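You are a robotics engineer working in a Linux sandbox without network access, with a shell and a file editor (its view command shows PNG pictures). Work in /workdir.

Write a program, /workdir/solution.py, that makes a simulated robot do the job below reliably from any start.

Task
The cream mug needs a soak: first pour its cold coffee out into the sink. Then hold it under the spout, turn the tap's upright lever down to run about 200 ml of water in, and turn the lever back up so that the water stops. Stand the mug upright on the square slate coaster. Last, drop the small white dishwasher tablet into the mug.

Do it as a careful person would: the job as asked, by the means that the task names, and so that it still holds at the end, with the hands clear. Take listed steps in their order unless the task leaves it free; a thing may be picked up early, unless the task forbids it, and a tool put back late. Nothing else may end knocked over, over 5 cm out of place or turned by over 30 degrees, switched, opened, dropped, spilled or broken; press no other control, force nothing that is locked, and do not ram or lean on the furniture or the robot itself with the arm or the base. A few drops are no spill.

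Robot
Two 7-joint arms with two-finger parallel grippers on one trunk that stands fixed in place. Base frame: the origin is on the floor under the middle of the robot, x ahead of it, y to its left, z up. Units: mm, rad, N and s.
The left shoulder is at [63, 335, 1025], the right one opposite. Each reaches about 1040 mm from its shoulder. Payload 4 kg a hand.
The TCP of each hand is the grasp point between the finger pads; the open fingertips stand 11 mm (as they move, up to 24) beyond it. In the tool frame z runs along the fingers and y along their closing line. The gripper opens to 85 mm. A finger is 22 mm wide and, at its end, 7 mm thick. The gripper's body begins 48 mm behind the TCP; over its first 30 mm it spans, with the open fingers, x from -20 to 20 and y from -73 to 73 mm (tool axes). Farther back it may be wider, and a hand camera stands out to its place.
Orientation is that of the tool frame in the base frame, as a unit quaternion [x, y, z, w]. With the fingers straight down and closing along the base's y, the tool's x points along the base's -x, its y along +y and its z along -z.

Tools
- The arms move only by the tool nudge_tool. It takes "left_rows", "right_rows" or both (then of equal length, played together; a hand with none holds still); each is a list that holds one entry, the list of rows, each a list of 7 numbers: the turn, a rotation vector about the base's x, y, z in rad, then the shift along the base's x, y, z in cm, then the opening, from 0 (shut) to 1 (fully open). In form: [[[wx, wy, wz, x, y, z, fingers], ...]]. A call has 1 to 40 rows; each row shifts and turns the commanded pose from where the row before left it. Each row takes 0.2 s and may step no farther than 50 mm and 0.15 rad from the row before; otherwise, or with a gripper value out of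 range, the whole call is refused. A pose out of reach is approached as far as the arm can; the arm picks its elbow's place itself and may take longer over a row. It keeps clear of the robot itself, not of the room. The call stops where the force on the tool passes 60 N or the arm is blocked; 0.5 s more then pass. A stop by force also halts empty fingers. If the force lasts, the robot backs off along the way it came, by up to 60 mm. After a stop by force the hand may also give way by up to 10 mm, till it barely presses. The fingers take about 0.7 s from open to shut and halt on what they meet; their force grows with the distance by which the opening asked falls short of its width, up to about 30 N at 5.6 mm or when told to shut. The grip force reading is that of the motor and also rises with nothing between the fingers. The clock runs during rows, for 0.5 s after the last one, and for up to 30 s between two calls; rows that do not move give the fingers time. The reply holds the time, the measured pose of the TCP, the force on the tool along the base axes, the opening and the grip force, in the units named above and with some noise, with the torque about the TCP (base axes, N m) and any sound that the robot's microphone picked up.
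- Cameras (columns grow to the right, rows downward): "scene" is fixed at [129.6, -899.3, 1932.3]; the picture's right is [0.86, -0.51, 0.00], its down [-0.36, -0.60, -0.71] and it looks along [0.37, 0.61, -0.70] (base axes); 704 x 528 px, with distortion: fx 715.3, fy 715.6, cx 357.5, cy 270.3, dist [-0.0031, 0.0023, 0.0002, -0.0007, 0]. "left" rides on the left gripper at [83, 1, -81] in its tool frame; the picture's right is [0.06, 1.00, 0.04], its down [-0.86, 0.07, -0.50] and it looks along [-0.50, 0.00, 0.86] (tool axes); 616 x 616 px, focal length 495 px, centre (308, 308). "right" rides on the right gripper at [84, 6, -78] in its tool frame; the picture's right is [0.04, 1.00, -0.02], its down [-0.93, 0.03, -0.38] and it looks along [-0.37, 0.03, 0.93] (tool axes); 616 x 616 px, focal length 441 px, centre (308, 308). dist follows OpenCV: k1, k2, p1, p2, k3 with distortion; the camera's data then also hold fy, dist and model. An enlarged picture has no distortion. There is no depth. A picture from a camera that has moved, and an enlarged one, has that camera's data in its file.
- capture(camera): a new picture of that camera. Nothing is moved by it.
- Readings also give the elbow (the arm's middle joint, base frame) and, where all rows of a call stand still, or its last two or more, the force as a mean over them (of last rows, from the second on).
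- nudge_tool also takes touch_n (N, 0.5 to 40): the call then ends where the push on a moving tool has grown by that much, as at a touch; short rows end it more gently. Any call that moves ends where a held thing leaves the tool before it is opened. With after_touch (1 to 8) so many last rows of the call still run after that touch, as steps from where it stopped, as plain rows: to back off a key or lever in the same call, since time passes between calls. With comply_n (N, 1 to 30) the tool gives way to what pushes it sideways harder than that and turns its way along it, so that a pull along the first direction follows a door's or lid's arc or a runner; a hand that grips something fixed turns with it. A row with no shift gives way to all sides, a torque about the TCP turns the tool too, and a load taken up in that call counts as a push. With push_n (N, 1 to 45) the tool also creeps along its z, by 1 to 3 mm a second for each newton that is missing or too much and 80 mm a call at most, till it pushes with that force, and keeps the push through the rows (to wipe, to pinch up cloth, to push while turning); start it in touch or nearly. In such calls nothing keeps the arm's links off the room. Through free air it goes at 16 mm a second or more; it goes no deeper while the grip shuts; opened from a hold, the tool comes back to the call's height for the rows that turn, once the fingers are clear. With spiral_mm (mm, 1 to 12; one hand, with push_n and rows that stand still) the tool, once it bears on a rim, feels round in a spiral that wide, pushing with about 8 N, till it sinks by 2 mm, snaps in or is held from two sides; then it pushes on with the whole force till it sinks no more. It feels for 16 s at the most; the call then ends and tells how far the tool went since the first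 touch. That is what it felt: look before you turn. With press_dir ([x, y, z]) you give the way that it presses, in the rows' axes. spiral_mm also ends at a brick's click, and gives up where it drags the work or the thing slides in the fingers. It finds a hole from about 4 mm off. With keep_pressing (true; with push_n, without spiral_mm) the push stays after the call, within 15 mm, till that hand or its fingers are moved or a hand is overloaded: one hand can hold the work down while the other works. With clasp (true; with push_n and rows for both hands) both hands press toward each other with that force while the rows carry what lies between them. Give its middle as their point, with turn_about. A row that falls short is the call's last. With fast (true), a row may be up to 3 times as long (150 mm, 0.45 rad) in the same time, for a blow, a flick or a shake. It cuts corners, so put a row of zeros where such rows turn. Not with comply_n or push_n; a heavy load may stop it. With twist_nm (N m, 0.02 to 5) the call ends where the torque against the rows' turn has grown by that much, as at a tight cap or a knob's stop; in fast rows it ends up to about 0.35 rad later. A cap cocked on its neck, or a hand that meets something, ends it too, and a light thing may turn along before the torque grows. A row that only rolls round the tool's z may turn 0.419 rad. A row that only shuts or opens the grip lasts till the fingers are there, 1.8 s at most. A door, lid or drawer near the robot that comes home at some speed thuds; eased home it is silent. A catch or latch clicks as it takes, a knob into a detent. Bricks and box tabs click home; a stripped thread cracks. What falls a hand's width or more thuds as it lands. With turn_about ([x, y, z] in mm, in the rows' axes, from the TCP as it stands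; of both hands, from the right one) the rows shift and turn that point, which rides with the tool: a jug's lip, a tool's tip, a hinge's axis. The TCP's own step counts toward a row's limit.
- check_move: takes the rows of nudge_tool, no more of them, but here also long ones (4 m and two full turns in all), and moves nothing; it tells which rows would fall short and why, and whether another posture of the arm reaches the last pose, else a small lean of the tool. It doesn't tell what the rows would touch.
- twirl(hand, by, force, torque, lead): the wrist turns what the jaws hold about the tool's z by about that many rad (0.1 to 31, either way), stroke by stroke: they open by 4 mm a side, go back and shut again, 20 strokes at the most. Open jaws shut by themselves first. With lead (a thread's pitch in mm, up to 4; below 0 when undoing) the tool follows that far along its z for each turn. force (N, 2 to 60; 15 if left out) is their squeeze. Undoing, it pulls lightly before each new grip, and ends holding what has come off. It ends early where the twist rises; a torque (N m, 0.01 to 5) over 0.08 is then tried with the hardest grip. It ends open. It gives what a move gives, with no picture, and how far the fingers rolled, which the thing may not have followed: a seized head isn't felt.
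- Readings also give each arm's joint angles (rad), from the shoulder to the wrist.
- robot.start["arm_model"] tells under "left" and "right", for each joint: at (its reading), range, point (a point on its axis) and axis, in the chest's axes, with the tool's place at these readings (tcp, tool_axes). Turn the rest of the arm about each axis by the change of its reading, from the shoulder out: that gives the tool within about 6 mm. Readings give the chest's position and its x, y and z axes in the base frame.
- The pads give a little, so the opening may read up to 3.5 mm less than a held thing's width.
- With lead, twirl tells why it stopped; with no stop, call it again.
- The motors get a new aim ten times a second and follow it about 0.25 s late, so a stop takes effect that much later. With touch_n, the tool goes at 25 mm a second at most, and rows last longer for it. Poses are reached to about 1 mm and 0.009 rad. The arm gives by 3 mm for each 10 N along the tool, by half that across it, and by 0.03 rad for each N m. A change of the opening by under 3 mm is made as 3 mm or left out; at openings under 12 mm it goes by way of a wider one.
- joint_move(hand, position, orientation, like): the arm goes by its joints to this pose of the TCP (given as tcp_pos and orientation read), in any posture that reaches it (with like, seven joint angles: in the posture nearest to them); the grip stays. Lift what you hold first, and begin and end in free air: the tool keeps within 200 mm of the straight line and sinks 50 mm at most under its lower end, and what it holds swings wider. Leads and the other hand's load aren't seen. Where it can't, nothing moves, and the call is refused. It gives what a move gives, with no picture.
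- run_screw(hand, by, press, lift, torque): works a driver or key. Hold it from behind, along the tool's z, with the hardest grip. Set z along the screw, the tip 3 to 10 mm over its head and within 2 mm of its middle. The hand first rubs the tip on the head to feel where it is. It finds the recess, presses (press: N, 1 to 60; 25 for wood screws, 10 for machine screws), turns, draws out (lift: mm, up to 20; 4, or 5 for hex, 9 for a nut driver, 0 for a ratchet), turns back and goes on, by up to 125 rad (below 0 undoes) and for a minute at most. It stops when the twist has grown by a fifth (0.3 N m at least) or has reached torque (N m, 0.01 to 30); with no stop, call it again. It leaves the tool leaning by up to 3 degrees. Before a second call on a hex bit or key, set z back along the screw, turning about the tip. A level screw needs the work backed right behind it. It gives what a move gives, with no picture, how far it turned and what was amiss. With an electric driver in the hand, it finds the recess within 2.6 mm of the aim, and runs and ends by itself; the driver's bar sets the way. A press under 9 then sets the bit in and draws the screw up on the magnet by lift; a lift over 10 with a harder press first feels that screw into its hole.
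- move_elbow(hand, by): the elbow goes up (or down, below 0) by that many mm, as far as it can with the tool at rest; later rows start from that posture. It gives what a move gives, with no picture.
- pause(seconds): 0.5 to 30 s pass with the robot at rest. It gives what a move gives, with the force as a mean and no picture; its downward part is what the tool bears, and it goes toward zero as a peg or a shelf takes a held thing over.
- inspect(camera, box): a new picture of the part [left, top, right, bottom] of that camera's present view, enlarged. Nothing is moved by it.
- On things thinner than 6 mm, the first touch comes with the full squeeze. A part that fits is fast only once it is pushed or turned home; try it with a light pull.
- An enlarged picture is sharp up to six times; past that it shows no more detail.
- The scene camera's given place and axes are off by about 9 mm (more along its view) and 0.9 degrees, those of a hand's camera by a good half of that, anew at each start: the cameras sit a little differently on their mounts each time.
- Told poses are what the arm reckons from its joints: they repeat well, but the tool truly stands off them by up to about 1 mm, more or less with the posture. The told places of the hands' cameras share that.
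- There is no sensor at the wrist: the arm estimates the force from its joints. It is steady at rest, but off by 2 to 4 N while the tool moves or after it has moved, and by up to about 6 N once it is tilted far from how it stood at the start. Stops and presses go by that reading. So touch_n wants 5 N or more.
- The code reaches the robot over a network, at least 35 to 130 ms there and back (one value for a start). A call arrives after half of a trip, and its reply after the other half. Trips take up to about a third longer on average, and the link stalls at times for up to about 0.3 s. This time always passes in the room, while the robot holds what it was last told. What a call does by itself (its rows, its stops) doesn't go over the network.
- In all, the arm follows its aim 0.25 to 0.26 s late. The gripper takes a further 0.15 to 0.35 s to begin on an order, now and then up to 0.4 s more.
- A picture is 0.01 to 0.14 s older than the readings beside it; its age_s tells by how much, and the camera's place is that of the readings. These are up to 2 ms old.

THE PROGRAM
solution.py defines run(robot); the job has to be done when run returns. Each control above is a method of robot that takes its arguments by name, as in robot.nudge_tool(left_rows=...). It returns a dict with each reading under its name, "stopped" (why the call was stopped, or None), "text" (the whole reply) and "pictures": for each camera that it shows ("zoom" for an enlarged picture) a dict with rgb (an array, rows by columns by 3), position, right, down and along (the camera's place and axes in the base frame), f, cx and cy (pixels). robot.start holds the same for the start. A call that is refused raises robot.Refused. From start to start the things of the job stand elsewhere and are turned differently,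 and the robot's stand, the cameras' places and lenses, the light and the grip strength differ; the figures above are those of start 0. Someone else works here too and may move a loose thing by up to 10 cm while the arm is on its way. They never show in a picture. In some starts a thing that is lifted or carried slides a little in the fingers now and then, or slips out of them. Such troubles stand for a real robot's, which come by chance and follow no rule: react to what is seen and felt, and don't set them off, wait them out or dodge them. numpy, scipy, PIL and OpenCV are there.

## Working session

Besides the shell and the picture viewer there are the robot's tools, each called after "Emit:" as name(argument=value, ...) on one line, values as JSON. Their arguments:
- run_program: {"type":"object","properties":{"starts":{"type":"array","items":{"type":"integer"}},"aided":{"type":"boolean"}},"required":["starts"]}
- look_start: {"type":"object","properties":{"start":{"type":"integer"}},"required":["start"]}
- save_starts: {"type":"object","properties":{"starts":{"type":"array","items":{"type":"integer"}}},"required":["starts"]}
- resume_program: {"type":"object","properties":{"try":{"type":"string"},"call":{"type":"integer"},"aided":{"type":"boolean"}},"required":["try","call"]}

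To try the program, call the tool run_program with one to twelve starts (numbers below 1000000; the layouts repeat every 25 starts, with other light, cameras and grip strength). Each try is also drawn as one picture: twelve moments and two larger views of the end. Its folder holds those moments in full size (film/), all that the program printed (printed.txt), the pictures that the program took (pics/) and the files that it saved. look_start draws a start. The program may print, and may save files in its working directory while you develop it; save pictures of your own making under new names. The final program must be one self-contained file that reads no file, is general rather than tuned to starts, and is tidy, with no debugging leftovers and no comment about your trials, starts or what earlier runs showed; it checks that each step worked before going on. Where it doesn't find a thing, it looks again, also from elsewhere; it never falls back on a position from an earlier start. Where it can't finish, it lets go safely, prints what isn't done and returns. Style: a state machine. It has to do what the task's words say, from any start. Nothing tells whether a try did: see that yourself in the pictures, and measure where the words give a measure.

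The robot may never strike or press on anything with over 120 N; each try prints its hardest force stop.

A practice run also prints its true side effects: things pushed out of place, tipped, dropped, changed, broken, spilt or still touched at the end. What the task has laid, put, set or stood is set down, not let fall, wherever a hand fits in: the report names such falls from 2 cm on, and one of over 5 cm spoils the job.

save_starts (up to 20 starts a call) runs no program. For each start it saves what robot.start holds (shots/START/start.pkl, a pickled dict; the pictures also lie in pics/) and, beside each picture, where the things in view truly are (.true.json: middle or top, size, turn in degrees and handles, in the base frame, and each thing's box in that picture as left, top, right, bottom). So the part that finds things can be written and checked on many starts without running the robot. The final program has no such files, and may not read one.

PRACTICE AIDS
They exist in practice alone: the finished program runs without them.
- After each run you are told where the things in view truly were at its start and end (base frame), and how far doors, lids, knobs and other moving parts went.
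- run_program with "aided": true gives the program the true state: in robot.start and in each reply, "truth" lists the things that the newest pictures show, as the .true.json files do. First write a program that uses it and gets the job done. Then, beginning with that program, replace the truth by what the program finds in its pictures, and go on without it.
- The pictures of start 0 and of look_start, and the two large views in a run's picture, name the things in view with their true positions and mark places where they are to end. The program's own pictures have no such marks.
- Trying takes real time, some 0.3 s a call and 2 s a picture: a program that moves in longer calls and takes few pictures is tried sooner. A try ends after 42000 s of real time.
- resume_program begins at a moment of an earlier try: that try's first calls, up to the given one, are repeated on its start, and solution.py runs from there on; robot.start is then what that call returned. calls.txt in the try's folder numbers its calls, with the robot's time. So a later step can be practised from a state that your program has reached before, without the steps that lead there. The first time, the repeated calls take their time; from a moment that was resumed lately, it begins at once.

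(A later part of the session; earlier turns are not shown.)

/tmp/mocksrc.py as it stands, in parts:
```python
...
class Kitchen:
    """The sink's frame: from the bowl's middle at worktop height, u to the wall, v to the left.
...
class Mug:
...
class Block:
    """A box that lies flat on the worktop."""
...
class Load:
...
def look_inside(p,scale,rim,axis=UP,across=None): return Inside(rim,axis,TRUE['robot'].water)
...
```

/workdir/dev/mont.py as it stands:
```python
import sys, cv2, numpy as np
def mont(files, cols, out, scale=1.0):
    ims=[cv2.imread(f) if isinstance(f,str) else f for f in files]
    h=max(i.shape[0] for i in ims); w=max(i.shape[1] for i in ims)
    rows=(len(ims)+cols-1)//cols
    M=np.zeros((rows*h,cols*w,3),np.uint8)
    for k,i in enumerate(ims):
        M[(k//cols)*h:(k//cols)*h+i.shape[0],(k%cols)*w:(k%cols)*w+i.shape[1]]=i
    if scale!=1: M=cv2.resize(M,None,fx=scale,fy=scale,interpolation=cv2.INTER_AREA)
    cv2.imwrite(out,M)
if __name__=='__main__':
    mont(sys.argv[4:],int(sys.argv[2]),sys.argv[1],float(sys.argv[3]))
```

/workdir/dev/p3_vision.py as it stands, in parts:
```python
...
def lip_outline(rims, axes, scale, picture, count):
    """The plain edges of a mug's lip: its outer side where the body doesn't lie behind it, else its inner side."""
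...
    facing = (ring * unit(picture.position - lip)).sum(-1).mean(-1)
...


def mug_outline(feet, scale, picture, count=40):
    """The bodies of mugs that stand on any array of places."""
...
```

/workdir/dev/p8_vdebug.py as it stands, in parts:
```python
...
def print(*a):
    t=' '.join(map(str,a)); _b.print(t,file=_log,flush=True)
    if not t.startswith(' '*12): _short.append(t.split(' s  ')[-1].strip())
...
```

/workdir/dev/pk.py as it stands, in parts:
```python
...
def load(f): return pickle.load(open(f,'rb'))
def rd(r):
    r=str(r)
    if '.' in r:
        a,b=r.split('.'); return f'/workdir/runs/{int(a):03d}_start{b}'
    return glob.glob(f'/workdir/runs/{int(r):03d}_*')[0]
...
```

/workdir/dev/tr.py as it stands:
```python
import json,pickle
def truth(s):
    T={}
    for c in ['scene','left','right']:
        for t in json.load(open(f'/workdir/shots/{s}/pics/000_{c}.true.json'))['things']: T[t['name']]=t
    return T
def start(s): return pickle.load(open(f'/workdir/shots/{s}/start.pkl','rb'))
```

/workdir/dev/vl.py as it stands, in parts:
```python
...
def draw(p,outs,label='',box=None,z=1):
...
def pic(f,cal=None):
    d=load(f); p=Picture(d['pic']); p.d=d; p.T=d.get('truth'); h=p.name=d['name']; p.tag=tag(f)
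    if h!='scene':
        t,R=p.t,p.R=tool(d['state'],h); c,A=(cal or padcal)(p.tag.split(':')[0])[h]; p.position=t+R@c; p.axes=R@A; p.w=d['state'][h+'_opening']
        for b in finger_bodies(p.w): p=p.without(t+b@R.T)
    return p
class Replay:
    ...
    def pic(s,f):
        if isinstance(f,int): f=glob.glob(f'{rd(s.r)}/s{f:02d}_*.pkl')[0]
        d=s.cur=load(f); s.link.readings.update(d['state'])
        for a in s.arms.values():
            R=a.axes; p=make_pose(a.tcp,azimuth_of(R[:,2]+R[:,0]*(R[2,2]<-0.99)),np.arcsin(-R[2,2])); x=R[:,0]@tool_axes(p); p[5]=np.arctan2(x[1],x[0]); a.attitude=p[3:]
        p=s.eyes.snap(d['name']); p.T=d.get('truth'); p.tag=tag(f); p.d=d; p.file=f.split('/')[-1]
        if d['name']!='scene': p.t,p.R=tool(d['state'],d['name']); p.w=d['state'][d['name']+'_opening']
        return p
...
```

```bash
cd /workdir/dev && sed -n 331,680p p3_vision.py
```

```text
    def align_scene(self, picture, seen, kitchen):
        """Finds the scene camera's error from the kitchen as its picture had it and as it truly is."""
        shift = (kitchen.point(seen.local(picture.position)) - picture.position) @ picture.axes
        error = fit([picture], lambda values, p: self.as_seen(sink_outline(kitchen, p), p, values), np.zeros(6),
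                    2 * np.array(self.HAND_SPREAD), (5, 4, 3, 2, 2),
                    np.append(shift, (kitchen.yaw - seen.yaw) * picture.axes[2]))
        self.errors["scene"] += error
        picture.correct(error)


# Loose things

def search_grid(kitchen, near, cell, level=0.0):
    """Points round the given place, or with none all over the worktop."""
    if near is None:
        return kitchen.point(np.stack(np.meshgrid(np.arange(Kitchen.FRONT, Kitchen.WALL - 20, cell),
                                                  np.arange(-900, 620, cell), level), -1)[:, :, 0])
    steps = np.arange(-30, 31, cell)
    return near + np.stack(np.meshgrid(steps, steps, 0), -1)[:, :, 0]


def is_open_worktop(kitchen, points):
    """Whether the points lie over the worktop, and off the sink and the fittings."""
    above = points * (1, 1, 0) + (kitchen.top + 30) * UP
    return (kitchen.clearance(above) > 15) & (np.abs(kitchen.local(points)[..., 1]) > SINK_RIM[2] + 10)


def evidence(pictures, outline, middles, cell):
    """For outlines about each of the middles, how much the pictures speak for them (above 0) or against."""
    total = np.zeros(middles.shape[:-1])
    for picture in pictures:
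        seen = picture.whole[picture.index(picture.project(middles))] > 0
        if seen.any():
            matches = picture.match(outline(seen, picture), picture.slack(0.7 * cell, middles[seen]))
            total[seen] += np.nansum(matches - 0.45, -1) / matches.shape[-1]
    return total


def behind_mug(points, foot, scale, picture):
    """Whether the body of a standing mug hides the points."""
    start, sight = points - foot, picture.position - points
    nearest = -(start * sight)[..., :2].sum(-1) / np.maximum(norm(sight[..., :2]) ** 2, 1)
    at_rim = np.maximum((Mug.HEIGHT * scale - start[..., 2]) / sight[..., 2], 0)
    return norm((start + sight * np.clip(nearest, 0, at_rim)[..., None])[..., :2]) < (Mug.RADIUS - 0.5) * scale


def lip_outline(rims, axes, scale, picture, count):
    """The plain edges of a mug's lip: its outer side where the body doesn't lie behind it, else its inner side."""
    ring, bead = ring_strokes(count) @ axes.T, scale * Mug.BEAD
    lip = rims[..., None, None, :] + scale * Mug.LIP * ring - bead * axes[:, 2]
    facing = (ring * unit(picture.position - lip)).sum(-1).mean(-1)
    return hide(tube_strokes(lip, bead, picture), np.concatenate([facing > 0, facing < 0.1], -1))


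def mug_outline(feet, scale, picture, count=40):
    """The bodies of mugs that stand on any array of places."""
    lip = lip_outline(feet + Mug.HEIGHT * scale * UP, np.eye(3), scale, picture, count)
    feet = feet[..., None, None, :]
    axis = feet + scale * path_strokes(np.outer((6, Mug.HEIGHT - 6), UP), count // 5)
    wall = np.concatenate([tube_strokes(axis, Mug.RADIUS * scale, picture),
                           feet + 4.5 * UP + Mug.RADIUS * scale * ring_strokes(count)], -3)
    return np.concatenate([lip, hide(wall, behind_mug(wall, feet, scale, picture)[..., 0])], -3)


def mug_bodies(mug):
    ring = (mug.radius + 3) * heading(np.arange(16) * np.pi / 8)
    handle = mug.foot + mug.handle_points(mug.handle)[:, None] + 11 * np.vstack([np.eye(3), -np.eye(3)])
    return [np.vstack([mug.foot + ring, mug.rim + ring]), handle.reshape(-1, 3)]


def mug_tone(mug, picture):
    return median(picture.tone(mug.rim + 37 * mug.scale * heading(np.arange(24) * np.pi / 12)))


def find_handle(pictures, mug, trust):
    turns = np.arange(0, 360, 3) * DEG
    middles = mug.foot + path_strokes(mug.handle_points(turns), 4)
    scores = 0.005 * np.cos(turns - mug.handle) + trust * np.exp(-(wrap(turns - mug.handle) / (14 * DEG)) ** 2)
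    for picture in pictures:
        sides = tube_strokes(middles, 6 * mug.scale, picture)
        sides = hide(sides, behind_mug(sides.mean(-2), mug.foot, mug.scale, picture))
        matches = picture.match(sides, picture.slack(2, mug.rim))
        points = middles.mean(-2)
        darker = mug_tone(mug, picture)[0] - picture.tone(points)[..., 0]
        darker[behind_mug(points, mug.foot, mug.scale, picture)] = np.nan
        scores += np.nan_to_num(matches - 0.35).mean(-1) - np.nan_to_num(np.clip(darker - 0.4, 0, 0.5)).mean(-1)
    return turns[np.argmax(ndimage.gaussian_filter1d(scores, 0.8, mode="wrap"))]


def find_mug(pictures, kitchen, near=None):
    """The standing mug, close to where it was or else anywhere on the worktop or in the bowl; or None."""
    scale, cell, found = kitchen.scale, 3 if near else 6, []
    feet = search_grid(kitchen, near and near.foot, cell)
    if not near:
        feet[np.all(np.abs(kitchen.local(feet)[..., :2]) < Kitchen.BOWL_HALF, -1), 2] -= Kitchen.BOWL_DEPTH * scale
    scores = evidence(pictures, lambda seen, p: mug_outline(feet[seen], scale, p, 15), feet + 70 * UP, cell)
    for index in peaks(scores, 2 if near else 6, 5):
        tries = feet[index] + combinations(*[np.linspace(-4, 4, 7)] * 2, np.linspace(-3, 3, 5)).T
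        fits = evidence(pictures, lambda seen, p: mug_outline(tries[seen], scale, p), tries + 70 * UP, 1.3)
        foot = fit(pictures, lambda foot, p: mug_outline(foot, scale, p), feet[index], (10, 10, 1.5), (4, 3, 2),
                   tries[np.argmax(fits - 0.0005 * (tries - feet[index])[:, 2] ** 2)])
        matches = np.array([p.match(mug_outline(foot, scale, p), max(p.slack(1, foot), 2)) for p in pictures])
        found.append((np.nansum(matches - 0.45), plainness(matches, 0.27).max(), foot))
    _, plain, foot = max(found, key=lambda entry: entry[0])
    note('mug', bool(near), [(round(a), round(float(b), 2), kitchen.local(c).round()) for a, b, c in sorted(found, key=lambda e: -e[0])[:2]]) #DBG
    if plain < (0.55 if near else 0.62):
        return None
    mug = Mug(foot, near.handle if near else azimuth_of(foot - pictures[0].position), scale)
    mug.handle = find_handle(pictures, mug, 0.2 if near and norm(foot - near.foot) < 15 else 0.0)
    return mug


@dataclass
class Inside:
    """What a look into the mug shows."""
    rim: np.ndarray
    axis: np.ndarray
    volume: float = None    # in ml; None if neither a liquid's edge nor the floor's is plain
    is_dark: bool = False


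def level_outline(rim, axes, scale, heights, picture):
    """The edges of liquids that stand so high over the mug's foot, as far as its mouth shows them."""
    heights, axis = np.asarray(heights)[..., None, None, None], axes[:, 2]
    ring = (Mug.BORE + (heights - 40) / 70) * ring_strokes(48) @ axes.T
    edge = scale * (ring + axis * (heights - Mug.HEIGHT - (heights > Mug.FLOOR + 4) * ring[..., 2:] / axis[2]))
    sight = picture.position - rim - edge
    at_mouth = edge - sight * (edge @ axis / (sight @ axis))[..., None]
    return hide(rim + edge, norm(at_mouth).max(-1) > scale * Mug.BORE)


def look_inside(picture, scale, rim, axis=UP, across=None):
    """Fits the mug's lip and the edge of what is in it, from where the mug is thought to be.

    A held mug can slide between the pads and tilt about their line, `across`.
    """
    held = across is not None
    picture, across = (picture.without([], picture.whole), across) if held else (picture, picture.axes[:, 0])
    side = unit(np.cross(across, axis))
    axes = np.column_stack([side, np.cross(axis, side), axis])
    spread = np.array((3, 1, 3, 0.015, 0.04, 3) if held else (2, 2, 2, 0.002, 0.002, 3))   # shift, tilts and level

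    def place(shifts, tilts):
        return rim + shifts @ axes.T, axes @ rotation((*tilts, 0)), scale

    def lip(values, _=None):
        return lip_outline(*place(values[:3], values[3:5]), picture, 48)

    def level(values, heights):
        return level_outline(*place(values[:3], values[3:5]), heights, picture)

    def seen(values):
        return Inside(rim + axes @ values[:3], place(values[:3], values[3:5])[1][:, 2])

    def fit_lip(*ranges):
        shifts, tilts = combinations(*ranges[:3]).T, ranges[3] * DEG
        scores = np.array([plainness(picture.match(lip_outline(*place(shifts, (0, tilt)), picture, 24),
                                                   picture.slack(1, rim)), 0.3) for tilt in tilts])
        i, j = np.unravel_index(np.argmax(scores - 0.003 * norm(shifts) - 0.2 * np.abs(tilts)[:, None]), scores.shape)
        values = fit([picture], lip, (*shifts[j], 0, tilts[i]), spread[:5], (7, 5, 3, 3) if held else (3, 2))
        return plainness(picture.match(lip(values), 3), 0.3) - 0.001 * norm(values[:3]), values

    near = np.linspace(-2, 2, 5)
    plain, values = fit_lip(near, near, near, np.zeros(1))
    if held and plain < 0.82:
        anew = fit_lip(np.arange(-24, 25, 1.5), (-1.5, 0, 1.5), np.arange(-48, 10, 2), np.arange(-18, 19, 6))
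        plain, values = max((plain, values), anew, key=lambda pair: pair[0])
    if plain < 0.4:
        note('no lip', plain) #DBG
        return Inside(rim, axis)

    # Under water the floor's edge shows too, and seems raised: the liquid's edge is the highest plain one.
    heights, leans = np.arange(Mug.FLOOR - 3, Mug.HEIGHT - 8), held * combinations(near, 3 * near).T * DEG
    tries = values + np.pad(leans, ((0, 0), (3, 0)))
    scores = np.array([plainness(picture.match(level(v, heights), picture.slack(1, rim)), 0.3) for v in tries])
    scores -= 0.8 * norm(leans)[:, None]
    inside = seen(values)
    inside.dbg=plain,0,0,[lip(values)] #DBG
    if scores.max() > 0.35:
        j = max(j for j, in peaks(scores.max(0), 3, 9) if scores[:, j].max() >= 0.8 * scores.max())
        values = fit([picture], lambda v, _: np.concatenate([lip(v), level(v, v[5])]), (*values, heights[j]), spread / 1.5,
                     (5, 4, 3) if held else (2, 2), np.append(tries[np.argmax(scores[:, j])], heights[j]))
        inside = seen(values)
        inside.volume = max(values[5] - Mug.FLOOR, 0) * np.pi * Mug.BORE ** 2 * scale ** 3 / 1000
        edge, middle = level(values, values[5]).mean(1), inside.rim + scale * (values[5] - Mug.HEIGHT) * inside.axis
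        inside.is_dark = median(picture.tone(edge + 5 * UP) - picture.tone(0.85 * edge + 0.15 * middle))[0] > 0.5
        inside.dbg = plain, scores.max(), scores[:, j].max(), [lip(values),level(values,values[5])] #DBG
    note('inside', np.round(inside.dbg[:3], 2).tolist(), values[:3], values[3:5] / DEG, inside.volume and round(inside.volume), inside.is_dark) #DBG
    return inside


def box_outline(tops, yaws, size, picture, parts):
    """Boxes of one size, for any arrays of places and turns: the four upper edges first."""
    along, across = heading(yaws)[..., None, :] * size[0] / 2, heading(yaws + np.pi / 2)[..., None, :] * size[1] / 2
    signs = np.array([(1, 1), (-1, 1), (-1, -1), (1, -1), (1, 1)])
    corners = tops[..., None, :] + along * signs[:, :1] + across * signs[:, 1:]
    upper = path_strokes(corners, parts)
    away = np.cross(np.diff(corners, axis=-2), picture.position - corners[..., 1:, :])[..., 2] > 0
    outline = [upper, hide(upper - size[2] * UP, np.repeat(away, parts, -1))]
    if size[2] > 10:
        uprights = corners[..., :4, None, :] - size[2] * np.outer((0.3, 0.7), UP)
        outline.append(hide(uprights, away == np.roll(away, 1, -1)))
    return np.concatenate(outline, -3)


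def fit_box(pictures, grid, yaws, size, cell, count):
    """The boxes of this size that fit the pictures best, each with the evidence for it."""
    tops, yaws = np.broadcast_arrays(grid[:, :, None] + size[2] * UP, yaws[:, None])
    scores = evidence(pictures, lambda seen, p: box_outline(tops[seen], yaws[seen][:, 0], size, p, 3), tops, cell)
    for index in peaks(scores, count, 5):
        values = fit(pictures, lambda values, p: box_outline(values[:3], values[3], size, p, 8),
                     (*tops[index], yaws[index][0]), (8, 8, 0.7, 0.15), (5, 3, 2.5, 2))
        box = Block(values[:3], values[3], size)
        yield box, np.array([p.match(box_outline(box.top, box.yaw, size, p, 8), p.slack(0.9, box.top)) for p in pictures])


def surest(found, least):
    """Of the (evidence, plainness, thing) that are plain enough, the thing with the most evidence; or None."""
    return max((entry for entry in found if entry[1] > least), key=lambda entry: entry[0], default=[None])[-1]


def find_coaster(pictures, kitchen, near=None):
    """The coaster: a thin square that differs from the worktop in the same way all round."""
    size, found = COASTER_SIZE * kitchen.scale, []
    cell = 4 if near else 7
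    grid = search_grid(kitchen, near and near.top - size[2] * UP, cell)
    for box, matches in fit_box(pictures, grid, np.arange(0, 90, 7.5) * DEG, size, cell, 3 if near else 10):
        steps = np.array([np.subtract(*(p.tone(box_outline(box.top, box.yaw, size + (rim, rim, 0), p, 8)[:32].mean(1))
                                        for rim in (-10, 18))) for p in pictures])
        alike = np.clip((steps * unit(median(steps, 1))[:, None]).sum(-1) / 0.06, -1, 1)
        scores = np.minimum(matches[:, :32], 0.7) + 0.3 * alike
        if is_open_worktop(kitchen, box.top):
            plain = plainness(np.vstack([scores, median(scores)]), 0.35 if near else 0.55).max()
            found.append((np.nansum(scores - 0.55), plain, box))
    note('coaster', bool(near), [(round(a), round(float(b), 2), kitchen.local(c.top).round()) for a, b, c in sorted(found, key=lambda e: -e[0])[:3]]) #DBG
    return surest(found, 0.76)


def find_tablet(pictures, kitchen, near=None):
    """The tablet: a small box, on any of its faces, that is brighter than all round it."""
    grid, ring = search_grid(kitchen, near and near.top - near.size[2] * UP, 5), heading(np.arange(10) * np.pi / 5)

    def glow(feet):
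        inner, outer = ([p.tone(feet[..., None, :] + 12 * UP + radius * ring)[..., 0] for p in pictures] for radius in (7, 36))
        return np.nan_to_num(np.mean(inner, -1) - np.sort(np.nan_to_num(outer, nan=9), -1)[..., 6]).max(0)

    found = []
    for index in peaks(glow(grid) * is_open_worktop(kitchen, grid), 2 if near else 8, 9):
        if glow(grid[index]) < 0.3:
            break
        for face in range(3):
            size = np.roll(TABLET_SIZE, face) * kitchen.scale
            places = grid[index] + (search_grid(kitchen, grid[index], 5) - grid[index]) / 2.5
            for box, matches in fit_box(pictures, places, np.arange(0, 180, 10) * DEG, size, 2, 1):
                found.append((np.nansum(matches - 0.4), plainness(matches, 0.5).max(), box))
    note('tablet', bool(near), [(round(a), round(float(b), 2), kitchen.local(c.top).round()) for a, b, c in sorted(found, key=lambda e: -e[0])[:4]]) #DBG
    return surest(found, 0.52 if near else 0.62)


def holds_tablet(picture, mug):
    """Whether a pale rectangle of the tablet's size shows through the water, which seems to raise it."""
    x, y, yaws = combinations(*[np.arange(-24, 25, 1.5)] * 2, np.arange(0, 180, 9) * DEG)
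    scores = []
    for face in range(3):
        size = np.roll(TABLET_SIZE, face) * mug.scale
        tops = mug.foot + np.column_stack([x, y, np.full(len(x), 20 + 0.75 * size[2])])
        inner, outer = (box_outline(tops, yaws, size + (rim, rim, 0), picture, 7)[:, :28].mean(-2) for rim in (-4, 2))
        steps = np.clip(picture.tone(inner) - picture.tone(outer), -0.1, 0.1)[..., 0]
        steps[norm(picture.cast(picture.project(outer), mug.rim[2]) - mug.rim) > Mug.BORE * mug.scale] = np.nan
        fits = norm((inner - mug.foot)[..., :2]).max(-1) < Mug.BORE * mug.scale
        scores.append(np.sort(plainness(steps[fits].reshape(-1, 4, 7)), -1)[:, 1].max())
    return max(scores) > 0.07


def post_bodies(posts, kitchen):
    rings = [top + radius * heading(np.arange(16) * np.pi / 8) for top, radius in posts]
    return [np.vstack([ring, ring * (1, 1, 0) + kitchen.top * UP]) for ring in rings]


def find_kettle(pictures, kitchen):
    """The middle of the kettle's top, or None: a pale body on a black round base."""
    feet = search_grid(kitchen, None, 8)[..., None, :]
    scores = 0
    for picture in pictures:
        ring = heading(azimuth_of(picture.position - feet) + np.linspace(-1.2, 1.2, 13))
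        worktop, base, body = (picture.tone(feet + kitchen.scale * (radius * ring + height * UP))[..., 0]
                               for radius, height in ((102, 0), (88, 14), (80, 50)))
        scores = scores + np.nan_to_num(np.minimum(np.clip(body - base, -1, 1), 3 * (worktop - base) + 0.3) - 0.4).mean(-1)
    index = np.unravel_index(np.argmax(scores), scores.shape)
    pictures[0].dbg = scores.max(), scores[norm(feet - feet[index])[..., 0] > 150].max()
    return feet[index][0] + 225 * UP if scores[index] > 0.3 else None


def find_clutter(pictures, kitchen):
    """Posts that cover the kettle and whatever else that is pale or green lies beside the sink."""
    kettle = find_kettle(pictures, kitchen)
    posts = [] if kettle is None else [(kettle, 122.0)]
    cell = 5
    grid, odd = search_grid(kitchen, None, cell, 20.0), []
    for picture in pictures:
        tones = picture.without(post_bodies([(top, 96) for top, _ in posts], kitchen)).tone(grid)
        odd.append(np.maximum(tones[..., 0] - median(tones[..., 0], None) - 0.55, -0.1 - tones[..., 1]))
    covered = ndimage.binary_closing((np.fmin.reduce(odd) > 0) & is_open_worktop(kitchen, grid), iterations=2)
    depth = cell * ndimage.distance_transform_edt(covered)
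    depth *= ndimage.binary_propagation(depth > 25, mask=depth > 10)
    while depth.max() > 0 and len(posts) < 16:
        index = np.unravel_index(np.argmax(depth), depth.shape)
        posts.append((grid[index] + 12 * UP, depth[index] + 12))
        depth[norm(grid - grid[index]) < depth[index] + 8] = 0
    return posts


# The lever

def lever_rods(kitchen, angles):
    """Strokes along the middle of the lever's rod, for each of these angles."""
    pivot = kitchen.point(Kitchen.LEVER_PIVOT)
    rod = path_strokes(kitchen.point(Kitchen.LEVER_ROD) - pivot, 24)
    return pivot + np.array([rod @ rotation(-angle * kitchen.axes[:, 1]).T for angle in angles])


def find_lever(pictures, kitchen, most_angle):
    """The lever's shift from where the kitchen has it and its angle, or None. Chrome shows streaks along the rod."""
    offsets, angles = np.linspace(-6, 6, 25), np.arange(0, most_angle + 1e-6, DEG / 2)
    shifts = np.outer(offsets, pictures[-1].axes[:, 0])
    rods = lever_rods(kitchen, angles) + shifts[:, None, None, None]
    inner, outer = (np.mean([plainness(p.match(tube_strokes(rods, radius, p), 2)) for p in pictures for radius in radii], 0)
                    for radii in ((1, 3, 4, 5), (7, 8, 9)))
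    scores = inner - 0.7 * outer - 0.002 * offsets[:, None] ** 2
    i, j = np.unravel_index(np.argmax(scores), scores.shape)
    return (shifts[i], angles[j]) if scores.max() > 0.22 else None


def lever_turn(before, after, kitchen):
    """By how much the lever has turned between two pictures from about the same place."""
    def pattern(picture, angles):
        points = lever_rods(kitchen, angles)[..., None, :] + np.outer(np.linspace(-8, 8, 49), picture.axes[:, 0])
        tones = picture.sample(picture.tones, picture.project(points))
        return unit((tones - tones.mean(-2, keepdims=True)).reshape(len(angles), -1))

    angles = np.arange(-2, 30, 0.1) * DEG
    return angles[np.argmax(pattern(after, angles) @ pattern(before, [0.0])[0])]
```

```bash
cd /workdir/dev && cat pk.py; cd ../runs; grep -A1 "pour-watch" 015_start1*/log.txt | grep inside | cut -c1-130 | head -12; grep -h -m1 -A1 "pick_mug-watch" 01[45]_start*/log.txt | grep inside
```

```text
import sys,pickle,cv2,glob
from mont import mont
def load(f): return pickle.load(open(f,'rb'))
def rd(r):
    r=str(r)
    if '.' in r:
        a,b=r.split('.'); return f'/workdir/runs/{int(a):03d}_start{b}'
    return glob.glob(f'/workdir/runs/{int(r):03d}_*')[0]
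def get(r,n): return load(glob.glob(f'{rd(r)}/s{int(n):02d}_*.pkl')[0])
if __name__=='__main__':
    ims=[]; r=sys.argv[1]
    for n in sys.argv[4:]:
        if ':' in n: r,n=n.split(':')
        i=get(r,n)['pic']['rgb'][...,::-1].copy(); cv2.putText(i,f'{r}:{n}',(5,22),0,0.8,(255,255,0),2); ims.append(i)
    mont(ims,int(sys.argv[2]),'/workdir/dev/m.png',float(sys.argv[3]))
015_start102/log.txt-               . inside [0.84, 0.51, 0.51] [-0.6 -0.2  0.6] [-0.1 -0.3] 5 False
015_start103/log.txt-               . inside [0.9, 0.65, 0.65] [ 0.   0.9 -0.9] [ 0.1 -0. ] 6 False
015_start104/log.txt-               . inside [0.89, 0.6, 0.6] [-0.3 -0.7  0.6] [0.3 0.3] 4 False
015_start106/log.txt-               . inside [0.91, 0.76, 0.76] [0.8 0.1 0.3] [0.3 0.2] 7 False
015_start107/log.txt-               . inside [0.89, 0.53, 0.53] [ 0.2 -0.3 -1.8] [0.3 0.4] 0.0 False
015_start109/log.txt-               . inside [0.79, 0.48, 0.48] [3.8 0.1 0.1] [-0.1 -3.8] 158 False
015_start109/log.txt-               . inside [0.79, 0.54, 0.54] [-3.7  0.1 -0.1] [ 0.2 -4.7] 158 False
015_start109/log.txt-               . inside [0.79, 0.49, 0.49] [-3.3 -0.2 -0. ] [-0.2 -4.9] 155 False
015_start109/log.txt-               . inside [0.79, 0.59, 0.51] [ 0.7 -0.4 -0. ] [-0.4  0.6] 131 False
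015_start109/log.txt-               . inside [0.79, 0.51, 0.49] [-1.7 -1.1 -0.3] [-0.5 -5.1] 161 False
015_start109/log.txt-               . inside [0.8, 0.49, 0.49] [-3.1  0.5 -0.5] [ 0.  -3.9] 159 False
015_start109/log.txt-               . inside [0.77, 0.5, 0.5] [-0.7  0.3  0.6] [-0.1 -0.1] 153 False
               . inside [0.86, 0.89, 0.89] [ 0.8 -0.3 -0.2] [0.3 0.2] 75 True
               . inside [0.93, 0.93, 0.93] [-15.6  -0.1   1.1] [ 0.1 -0.8] 85 True
               . inside [0.92, 0.93, 0.93] [-0.1 -0.1  1.9] [-0.2 -0.5] 88 True
               . inside [0.84, 0.86, 0.86] [-4.5  0.4  3.5] [-0.6 -3.8] 90 True
               . inside [0.9, 0.89, 0.89] [-0.4 -0.2  2.1] [-0.3 -0.7] 83 True
               . inside [0.88, 0.89, 0.89] [ 0.6 -0.1  1.8] [0.  0.5] 78 True
               . inside [0.93, 0.91, 0.91] [-2.2  0.8  5. ] [-0.2 -0.2] 86 True
               . inside [0.89, 0.89, 0.89] [-0.2  0.1  4.1] [-0.1  0.4] 91 True
               . inside [0.75, 0.69, 0.6] [-8.  -0.3  0.2] [  0.1 -16.6] 155 True
               . inside [0.93, 0.93, 0.93] [-0.   0.5  1.2] [-0.1 -0.7] 84 True
```

```bash
cd /workdir/dev && cut -c1-150 ../runs/015_start109/log.txt | sed -n 12,52p; cat vl.py
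```

```text
               . kitchen [0.79, 0.79, 0.84, 0.84, 0.84, 0.62, 0.89, 0.87] [14.3  4.2  5.6 -0.   0.  -0.2 -2.6 10.2 -0.  -0.   0.   3.2 -3.4 -4.9 -0.  
            to a viewpoint: right #0/20 at [-229. -384.  295.] az 12 pitch 40 err 0.8 q [ 0.3  0.6 -0.4  0.9 -0.1  0.9  0.4]
               . snap 7 right survey-scan-look_at
            to a viewpoint: right #0/20 at [-325. -313.  301.] az -2 pitch 50 err 0.2 q [ 0.6  0.3 -0.2  1.1  0.2  1.  -0.1]
               . snap 8 right survey-scan-look_at
            to a viewpoint: right #0/20 at [-256. -427.  295.] az -31 pitch 40 err 0.9 q [ 0.8  0.5  0.   1.   0.5  0.9 -0.7]
               . snap 9 right survey-scan-look_at
               . mug False [(76, 0.9, array([-282., -461.,    2.])), (-4, 0.5, array([  22.,   -1., -170.]))]
               . tablet False [(33, 0.78, array([-187., -673.,   16.])), (8, 0.57, array([-189., -670.,   26.])), (4, 0.52, array([-192., -674.,   36.
               . coaster False [(56, 1.0, array([-100., -423.,    6.])), (-1, 0.21, array([-259., -759.,    6.])), (-16, 0.42, array([ 169., -537.,   
  58.9 s  PICK_MUG
            to the mug: left #0/12 at [-330. -365.  205.] az -63 pitch 45 err 1.2 q [-0.2  0.2 -0.9  1.7  0.7  0.6 -0.7]
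               . snap 10 left pick_mug-see_mug
               . mug True [(28, 0.85, array([-279., -462.,   -0.])), (-9, 0.31, array([-294., -424.,   -0.]))]
               . snap 11 left pick_mug-see_mug
               . mug True [(19, 0.78, array([-280., -461.,    2.])), (-6, 0.16, array([-286., -427.,    0.]))]
               . snap 12 left pick_mug-watch_hold
               . inside [0.75, 0.69, 0.6] [-8.  -0.3  0.2] [  0.1 -16.6] 155 True
               . snap 13 left pick_mug-watch_hold
               . inside [0.79, 0.64, 0.61] [-3.9  0.1 -0.9] [ 0.2 -4.3] 156 True
               . snap 14 left pick_mug-watch_hold
               . inside [0.78, 0.64, 0.6] [ 1.8 -0.2  0.4] [-0.   1.7] 158 True
  98.0 s  CARRY_MUG
               . snap 15 left carry_mug-watch_hold
               . inside [0.78, 0.64, 0.58] [ 1.3  0.2 -0. ] [0.2 1.6] 157 True
  98.0 s  SET_DOWN
               . snap 16 scene set_down-notice_moves
               . coaster True [(11, 0.9, array([ -98., -423.,    6.])), (-7, 0.35, array([ -83., -398.,    6.])), (-7, 0.33, array([ -83., -433.,    6
               . tablet True [(19, 0.79, array([-187., -673.,   16.])), (10, 0.6, array([-192., -673.,   26.])), (4, 0.48, array([-191., -675.,   36.]
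            to stand the mug down: left #0/25 at [-246. -468.  105.] az -63 pitch 28 err 1.2 q [ 0.   0.6 -0.6  1.8  2.4  0.5 -2.2]
               . snap 17 left set_down-stand_mug-notice_moves
               . snap 18 scene set_down-stand_mug-notice_moves
               . coaster True [(8, 0.83, array([ -98., -422.,    6.])), (1, 0.58, array([-110., -415.,    6.])), (-2, 0.45, array([-129., -407.,    6.
               . tablet True [(19, 0.79, array([-188., -673.,   16.])), (7, 0.62, array([-192., -673.,   26.])), (-1, 0.52, array([-192., -674.,   36.
               . snap 19 left set_down-stand_mug-watch_hold
               . inside [0.78, 0.62, 0.62] [-3.   0.4 -0.2] [0.3 4. ] 124 True
            !! 111.8 nudge_tool stopped in row 8 (left hand): the force on the tool changed by as much as was asked; the commanded pose now lies on th
               . snap 20 left set_down-see_mug
               . mug True [(25, 0.81, array([-241., -475.,    1.])), (-9, 0.12, array([-250., -428.,   -1.]))]
 114.5 s  PICK_MUG
            to the mug: left #0/12 at [-289. -379.  205.] az -63 pitch 45 err 1.1 q [-0.2  0.3 -0.9  1.6  0.7  0.6 -0.6]
"""offline vision lab"""
import glob,pickle,os,sys
src=''.join(open(f'/workdir/dev/{p}.py').read() for p in ['p1_base','p2_arm','p3_vision','p4_plan'])
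open('/tmp/vsrc.py','w').write(src); exec(compile(src,'/tmp/vsrc.py','exec'))
from pk import load,rd,get
from mont import mont
from tr import truth,start
np.set_printoptions(precision=1,suppress=True,linewidth=200)
RUNS=['9.0']+[f'13.{s}' for s in (1,3,4,5,7,8,9,12,13,20)]
def tool(st,h): return np.array(st[h+'_tcp_pos'],float),Rotation.from_quat(st[h+'_orientation']).as_matrix()
def tk(T):
    k=T['sink bowl']; return Kitchen(np.array([*k['centre'][:2],k['foot_top_z'][1]],float),(k['yaw']+90)*DEG,(k['size'][0]+k['size'][1])/727)
def tmug(T):
    m=T['mug']; a=m['yaw']*DEG; c=np.array(m['centre'])-heading(a)*(m['size'][0]-m['size'][1])/2
    return Mug(np.array([c[0],c[1],m['centre'][2]-m['size'][2]/2]),a,m['size'][2]/95)
def tblock(T,n):
    m=T.get(n); return m and Block(np.array([*m['centre'][:2],m['centre'][2]+m['size'][2]/2]),m['yaw']*DEG,np.array(m['size']))
def files(pat,runs=None):
    return [f for r in (runs or RUNS) for f in sorted(glob.glob(f'{rd(r)}/s[0-9]*{pat}.pkl'))]
def tag(f): return f.split('/')[-2].replace('_start','.').lstrip('0')+':'+f.split('/')[-1][1:3]
def draw(p,outs,label='',box=None,z=1):
    im=p.rgb[...,::-1].copy(); im[p.free==0]=(im[p.free==0]*0.8+[50,0,0]).astype(np.uint8); o=np.zeros(2)
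    if box is not None:
        c,h=box; o=np.round(np.array(c)-h); im=cv2.warpAffine(im,np.float32([[1,0,-o[0]],[0,1,-o[1]]]),(2*int(h),2*int(h)))
        if z>20: z=z/im.shape[0]
    im=cv2.resize(im,None,fx=z,fy=z,interpolation=cv2.INTER_CUBIC)
    for out,col in zip(outs,[(0,255,0),(255,0,255),(255,255,0),(0,0,255)]):
        for a,b in (p.project(out)-o+0.5)*z-0.5:
            if np.isfinite([a,b]).all() and np.abs([a,b]).max()<1e4: cv2.line(im,tuple((a*16).astype(int)),tuple((b*16).astype(int)),col,1,cv2.LINE_AA,4)
    cv2.putText(im,label,(4,16),0,0.55,(255,255,0),1,cv2.LINE_AA); return im
def padcal(r):
    fn=f'/tmp/cal_{r}.pkl'
    if os.path.exists(fn): return load(fn)
    C={}
    def out(v,p): return p.t+(pad_outline(p.w)@rotation(v[3:]).T+v[:3])@p.R.T
    for n in (1,3):
        ps=[]
        for k in (0,1):
            d=get(r,n+k); p=Picture(d['pic']); h=d['name']; p.t,p.R=tool(d['state'],h); p.w=d['state'][h+'_opening']; ps.append(p)
        g=combinations(np.arange(-10,11,1.5),np.arange(-9,10,1.),np.arange(-12,13,1.5)).T
        sc=sum(plainness(p.match(p.t+(pad_outline(p.w)+g[:,None,None])@p.R.T,3)) for p in ps); v=g[np.argmax(sc-0.0003*(g**2).sum(1))]
        for _ in (0,1): v=fit(ps,out,[*v[:3],0,0,0],[5,5,5,.01,.01,.01])
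        Q=rotation(v[3:]); C[h]=(((p.position-p.t)@p.R-v[:3])@Q,Q.T@p.R.T@p.axes)
    pickle.dump(C,open(fn,'wb')); return C
def pic(f,cal=None):
    d=load(f); p=Picture(d['pic']); p.d=d; p.T=d.get('truth'); h=p.name=d['name']; p.tag=tag(f)
    if h!='scene':
        t,R=p.t,p.R=tool(d['state'],h); c,A=(cal or padcal)(p.tag.split(':')[0])[h]; p.position=t+R@c; p.axes=R@A; p.w=d['state'][h+'_opening']
        for b in finger_bodies(p.w): p=p.without(t+b@R.T)
    return p
class Replay:
    class Refused(Exception): pass
    def __init__(s,r):
        s.start=load(rd(r)+'/start.pkl'); s.cur=None; s.link=Link(s); s.arms={h:Arm(s.link,h) for h in HANDS}; s.eyes=Eyes(s.link,s.arms); s.r=r
    def capture(s,camera): return s.start if s.cur is None else {'pictures':{camera:s.cur['pic']}}
    def pic(s,f):
        if isinstance(f,int): f=glob.glob(f'{rd(s.r)}/s{f:02d}_*.pkl')[0]
        d=s.cur=load(f); s.link.readings.update(d['state'])
        for a in s.arms.values():
            R=a.axes; p=make_pose(a.tcp,azimuth_of(R[:,2]+R[:,0]*(R[2,2]<-0.99)),np.arcsin(-R[2,2])); x=R[:,0]@tool_axes(p); p[5]=np.arctan2(x[1],x[0]); a.attitude=p[3:]
        p=s.eyes.snap(d['name']); p.T=d.get('truth'); p.tag=tag(f); p.d=d; p.file=f.split('/')[-1]
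        if d['name']!='scene': p.t,p.R=tool(d['state'],d['name']); p.w=d['state'][d['name']+'_opening']
        return p
def surveyed(r):
    R=Replay(r); R.eyes.errors,k=load(f'/tmp/sv_{r}.pkl'); R.k=Kitchen(*k); return R
```

```bash
cd /workdir/dev && cat > ul.py <<'EOF'
"""lab for unaided debug runs"""
from vl import *
_R={}
def U(r,n=None):
    f=r if n is None else glob.glob(f'{rd(r)}/s{int(n):02d}_*.pkl')[0]
    r=f.split('/')[-2].replace('_start','.').lstrip('0')
    if r not in _R: _R[r]=Replay(r)
    R=_R[r]; d=load(f); R.eyes.errors=d['errors']
    for h,a in R.arms.items(): a.load=Load(d['loads'][h],0)
    p=R.pic(f); j=d['job']; p.arms=R.arms; p.tag=r+':'+p.file.split('_')[0][1:]
    p.k=j['kitchen'] and Kitchen(**j['kitchen']); p.mug=j['mug'] and Mug(**j['mug']); p.coaster=j['coaster'] and Block(**j['coaster']); p.tablet=j['tablet'] and Block(**j['tablet'])
    if d['hold'] and d['name']!='scene': p.held=(p.mug.scale,p.t+p.R@d['hold'][0],p.R@d['hold'][1],p.R[:,1])
    return p
def ufiles(pat,runs='0[1-9][0-9]_*'):
    return [f for f in sorted(glob.glob(f'/workdir/runs/{runs}/s[0-9]*{pat}.pkl')) if int(f.split('/')[-2][:3])>=14]
def show(ims,cols=3,scale=1.0): mont(ims,cols,'/workdir/dev/m.png',scale)
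EOF
cat > a1.py <<'EOF'
from ul import *
p=U('15.109',11); ims=[draw(p,[mug_outline(p.mug.foot,p.mug.scale,p)],p.tag)]
print(p.k.scale,p.d['errors'],(p.position-p.t)@p.R)
for n in (12,13):
    p=U('15.109',n); i=look_inside(p,*p.held); print(p.w)
    ims.append(draw(p,i.dbg[3]+[p.pads,lip_outline(p.mug.rim,np.eye(3),p.mug.scale,p,48)],p.tag))
show(ims,3,0.8)
EOF
python3 a1.py
```

```text
1.0222699620902391 {'left': array([-0.2, -2.6, 10.2, -0. , -0. ,  0. ]), 'right': array([ 3.2, -3.4, -4.9, -0. , -0. , -0. ]), 'scene': array([ 4.1,  1. , -8. ,  0. ,  0. ,  0. ])} [ 76.9   0.3 -66.6]Traceback (most recent call last):
  File "/workdir/dev/a1.py", line 5, in <module>
    p=U('15.109',n); i=look_inside(p,*p.held); print(p.w)
                       ~~~~~~~~~~~^^^^^^^^^^^
  File "/tmp/vsrc.py", line 1136, in look_inside
    note('inside', np.round(inside.dbg[:3], 2).tolist(), values[:3], values[3:5] / DEG, inside.volume and round(inside.volume), inside.is_dark) #DBG
    ^^^^
NameError: name 'note' is not defined. Did you mean: 'None'?
```

View /workdir/dev/m.png

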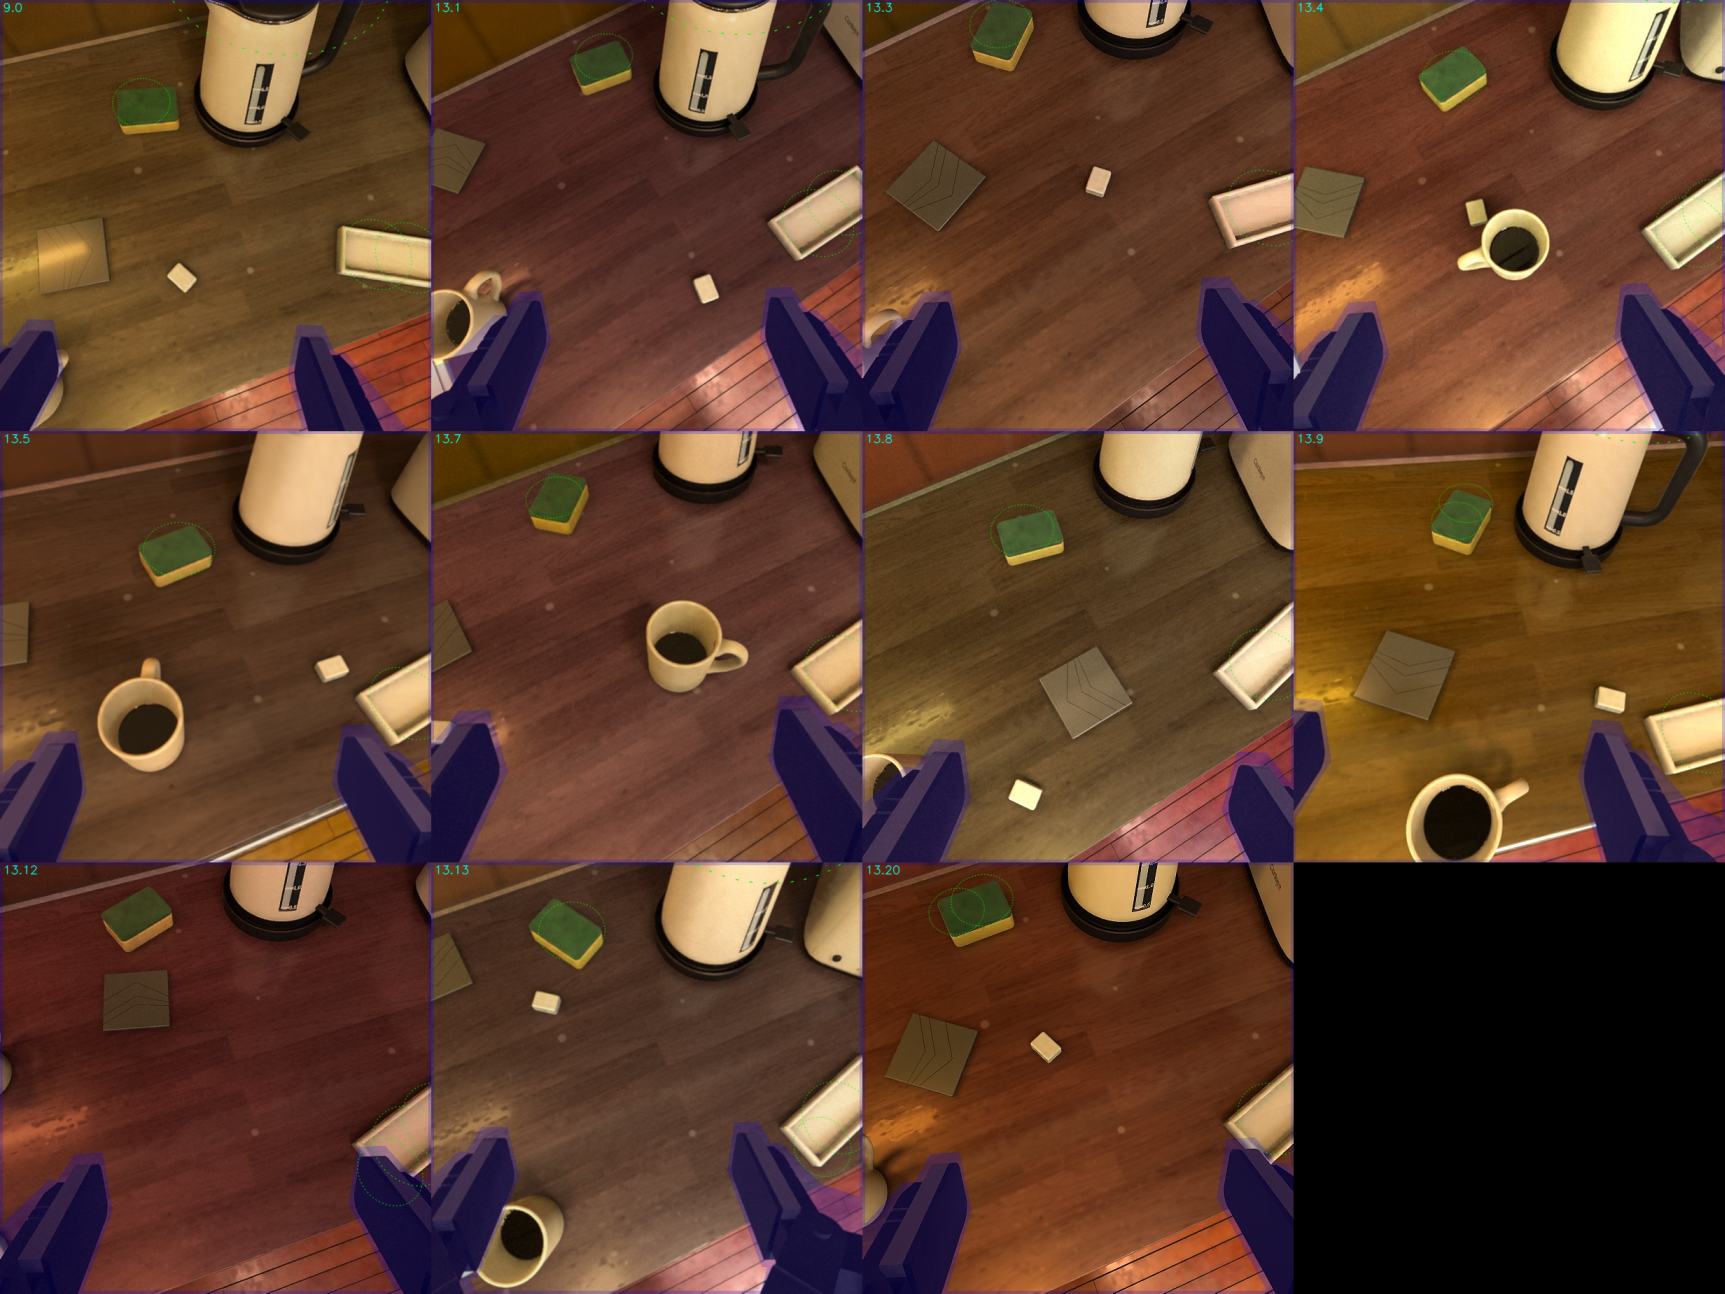

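```bash
cd /workdir/dev && sed -i 's/^from pk import load,rd,get/from pk import load,rd,get\nNOTES=[]\ndef note(*a): NOTES.append(a)/' vl.py && python3 a1.py
```

```text
1.0222699620902391 {'left': array([-0.2, -2.6, 10.2, -0. , -0. ,  0. ]), 'right': array([ 3.2, -3.4, -4.9, -0. , -0. , -0. ]), 'scene': array([ 4.1,  1. , -8. ,  0. ,  0. ,  0. ])} [ 76.9   0.3 -66.6]
80.2
80.2
```

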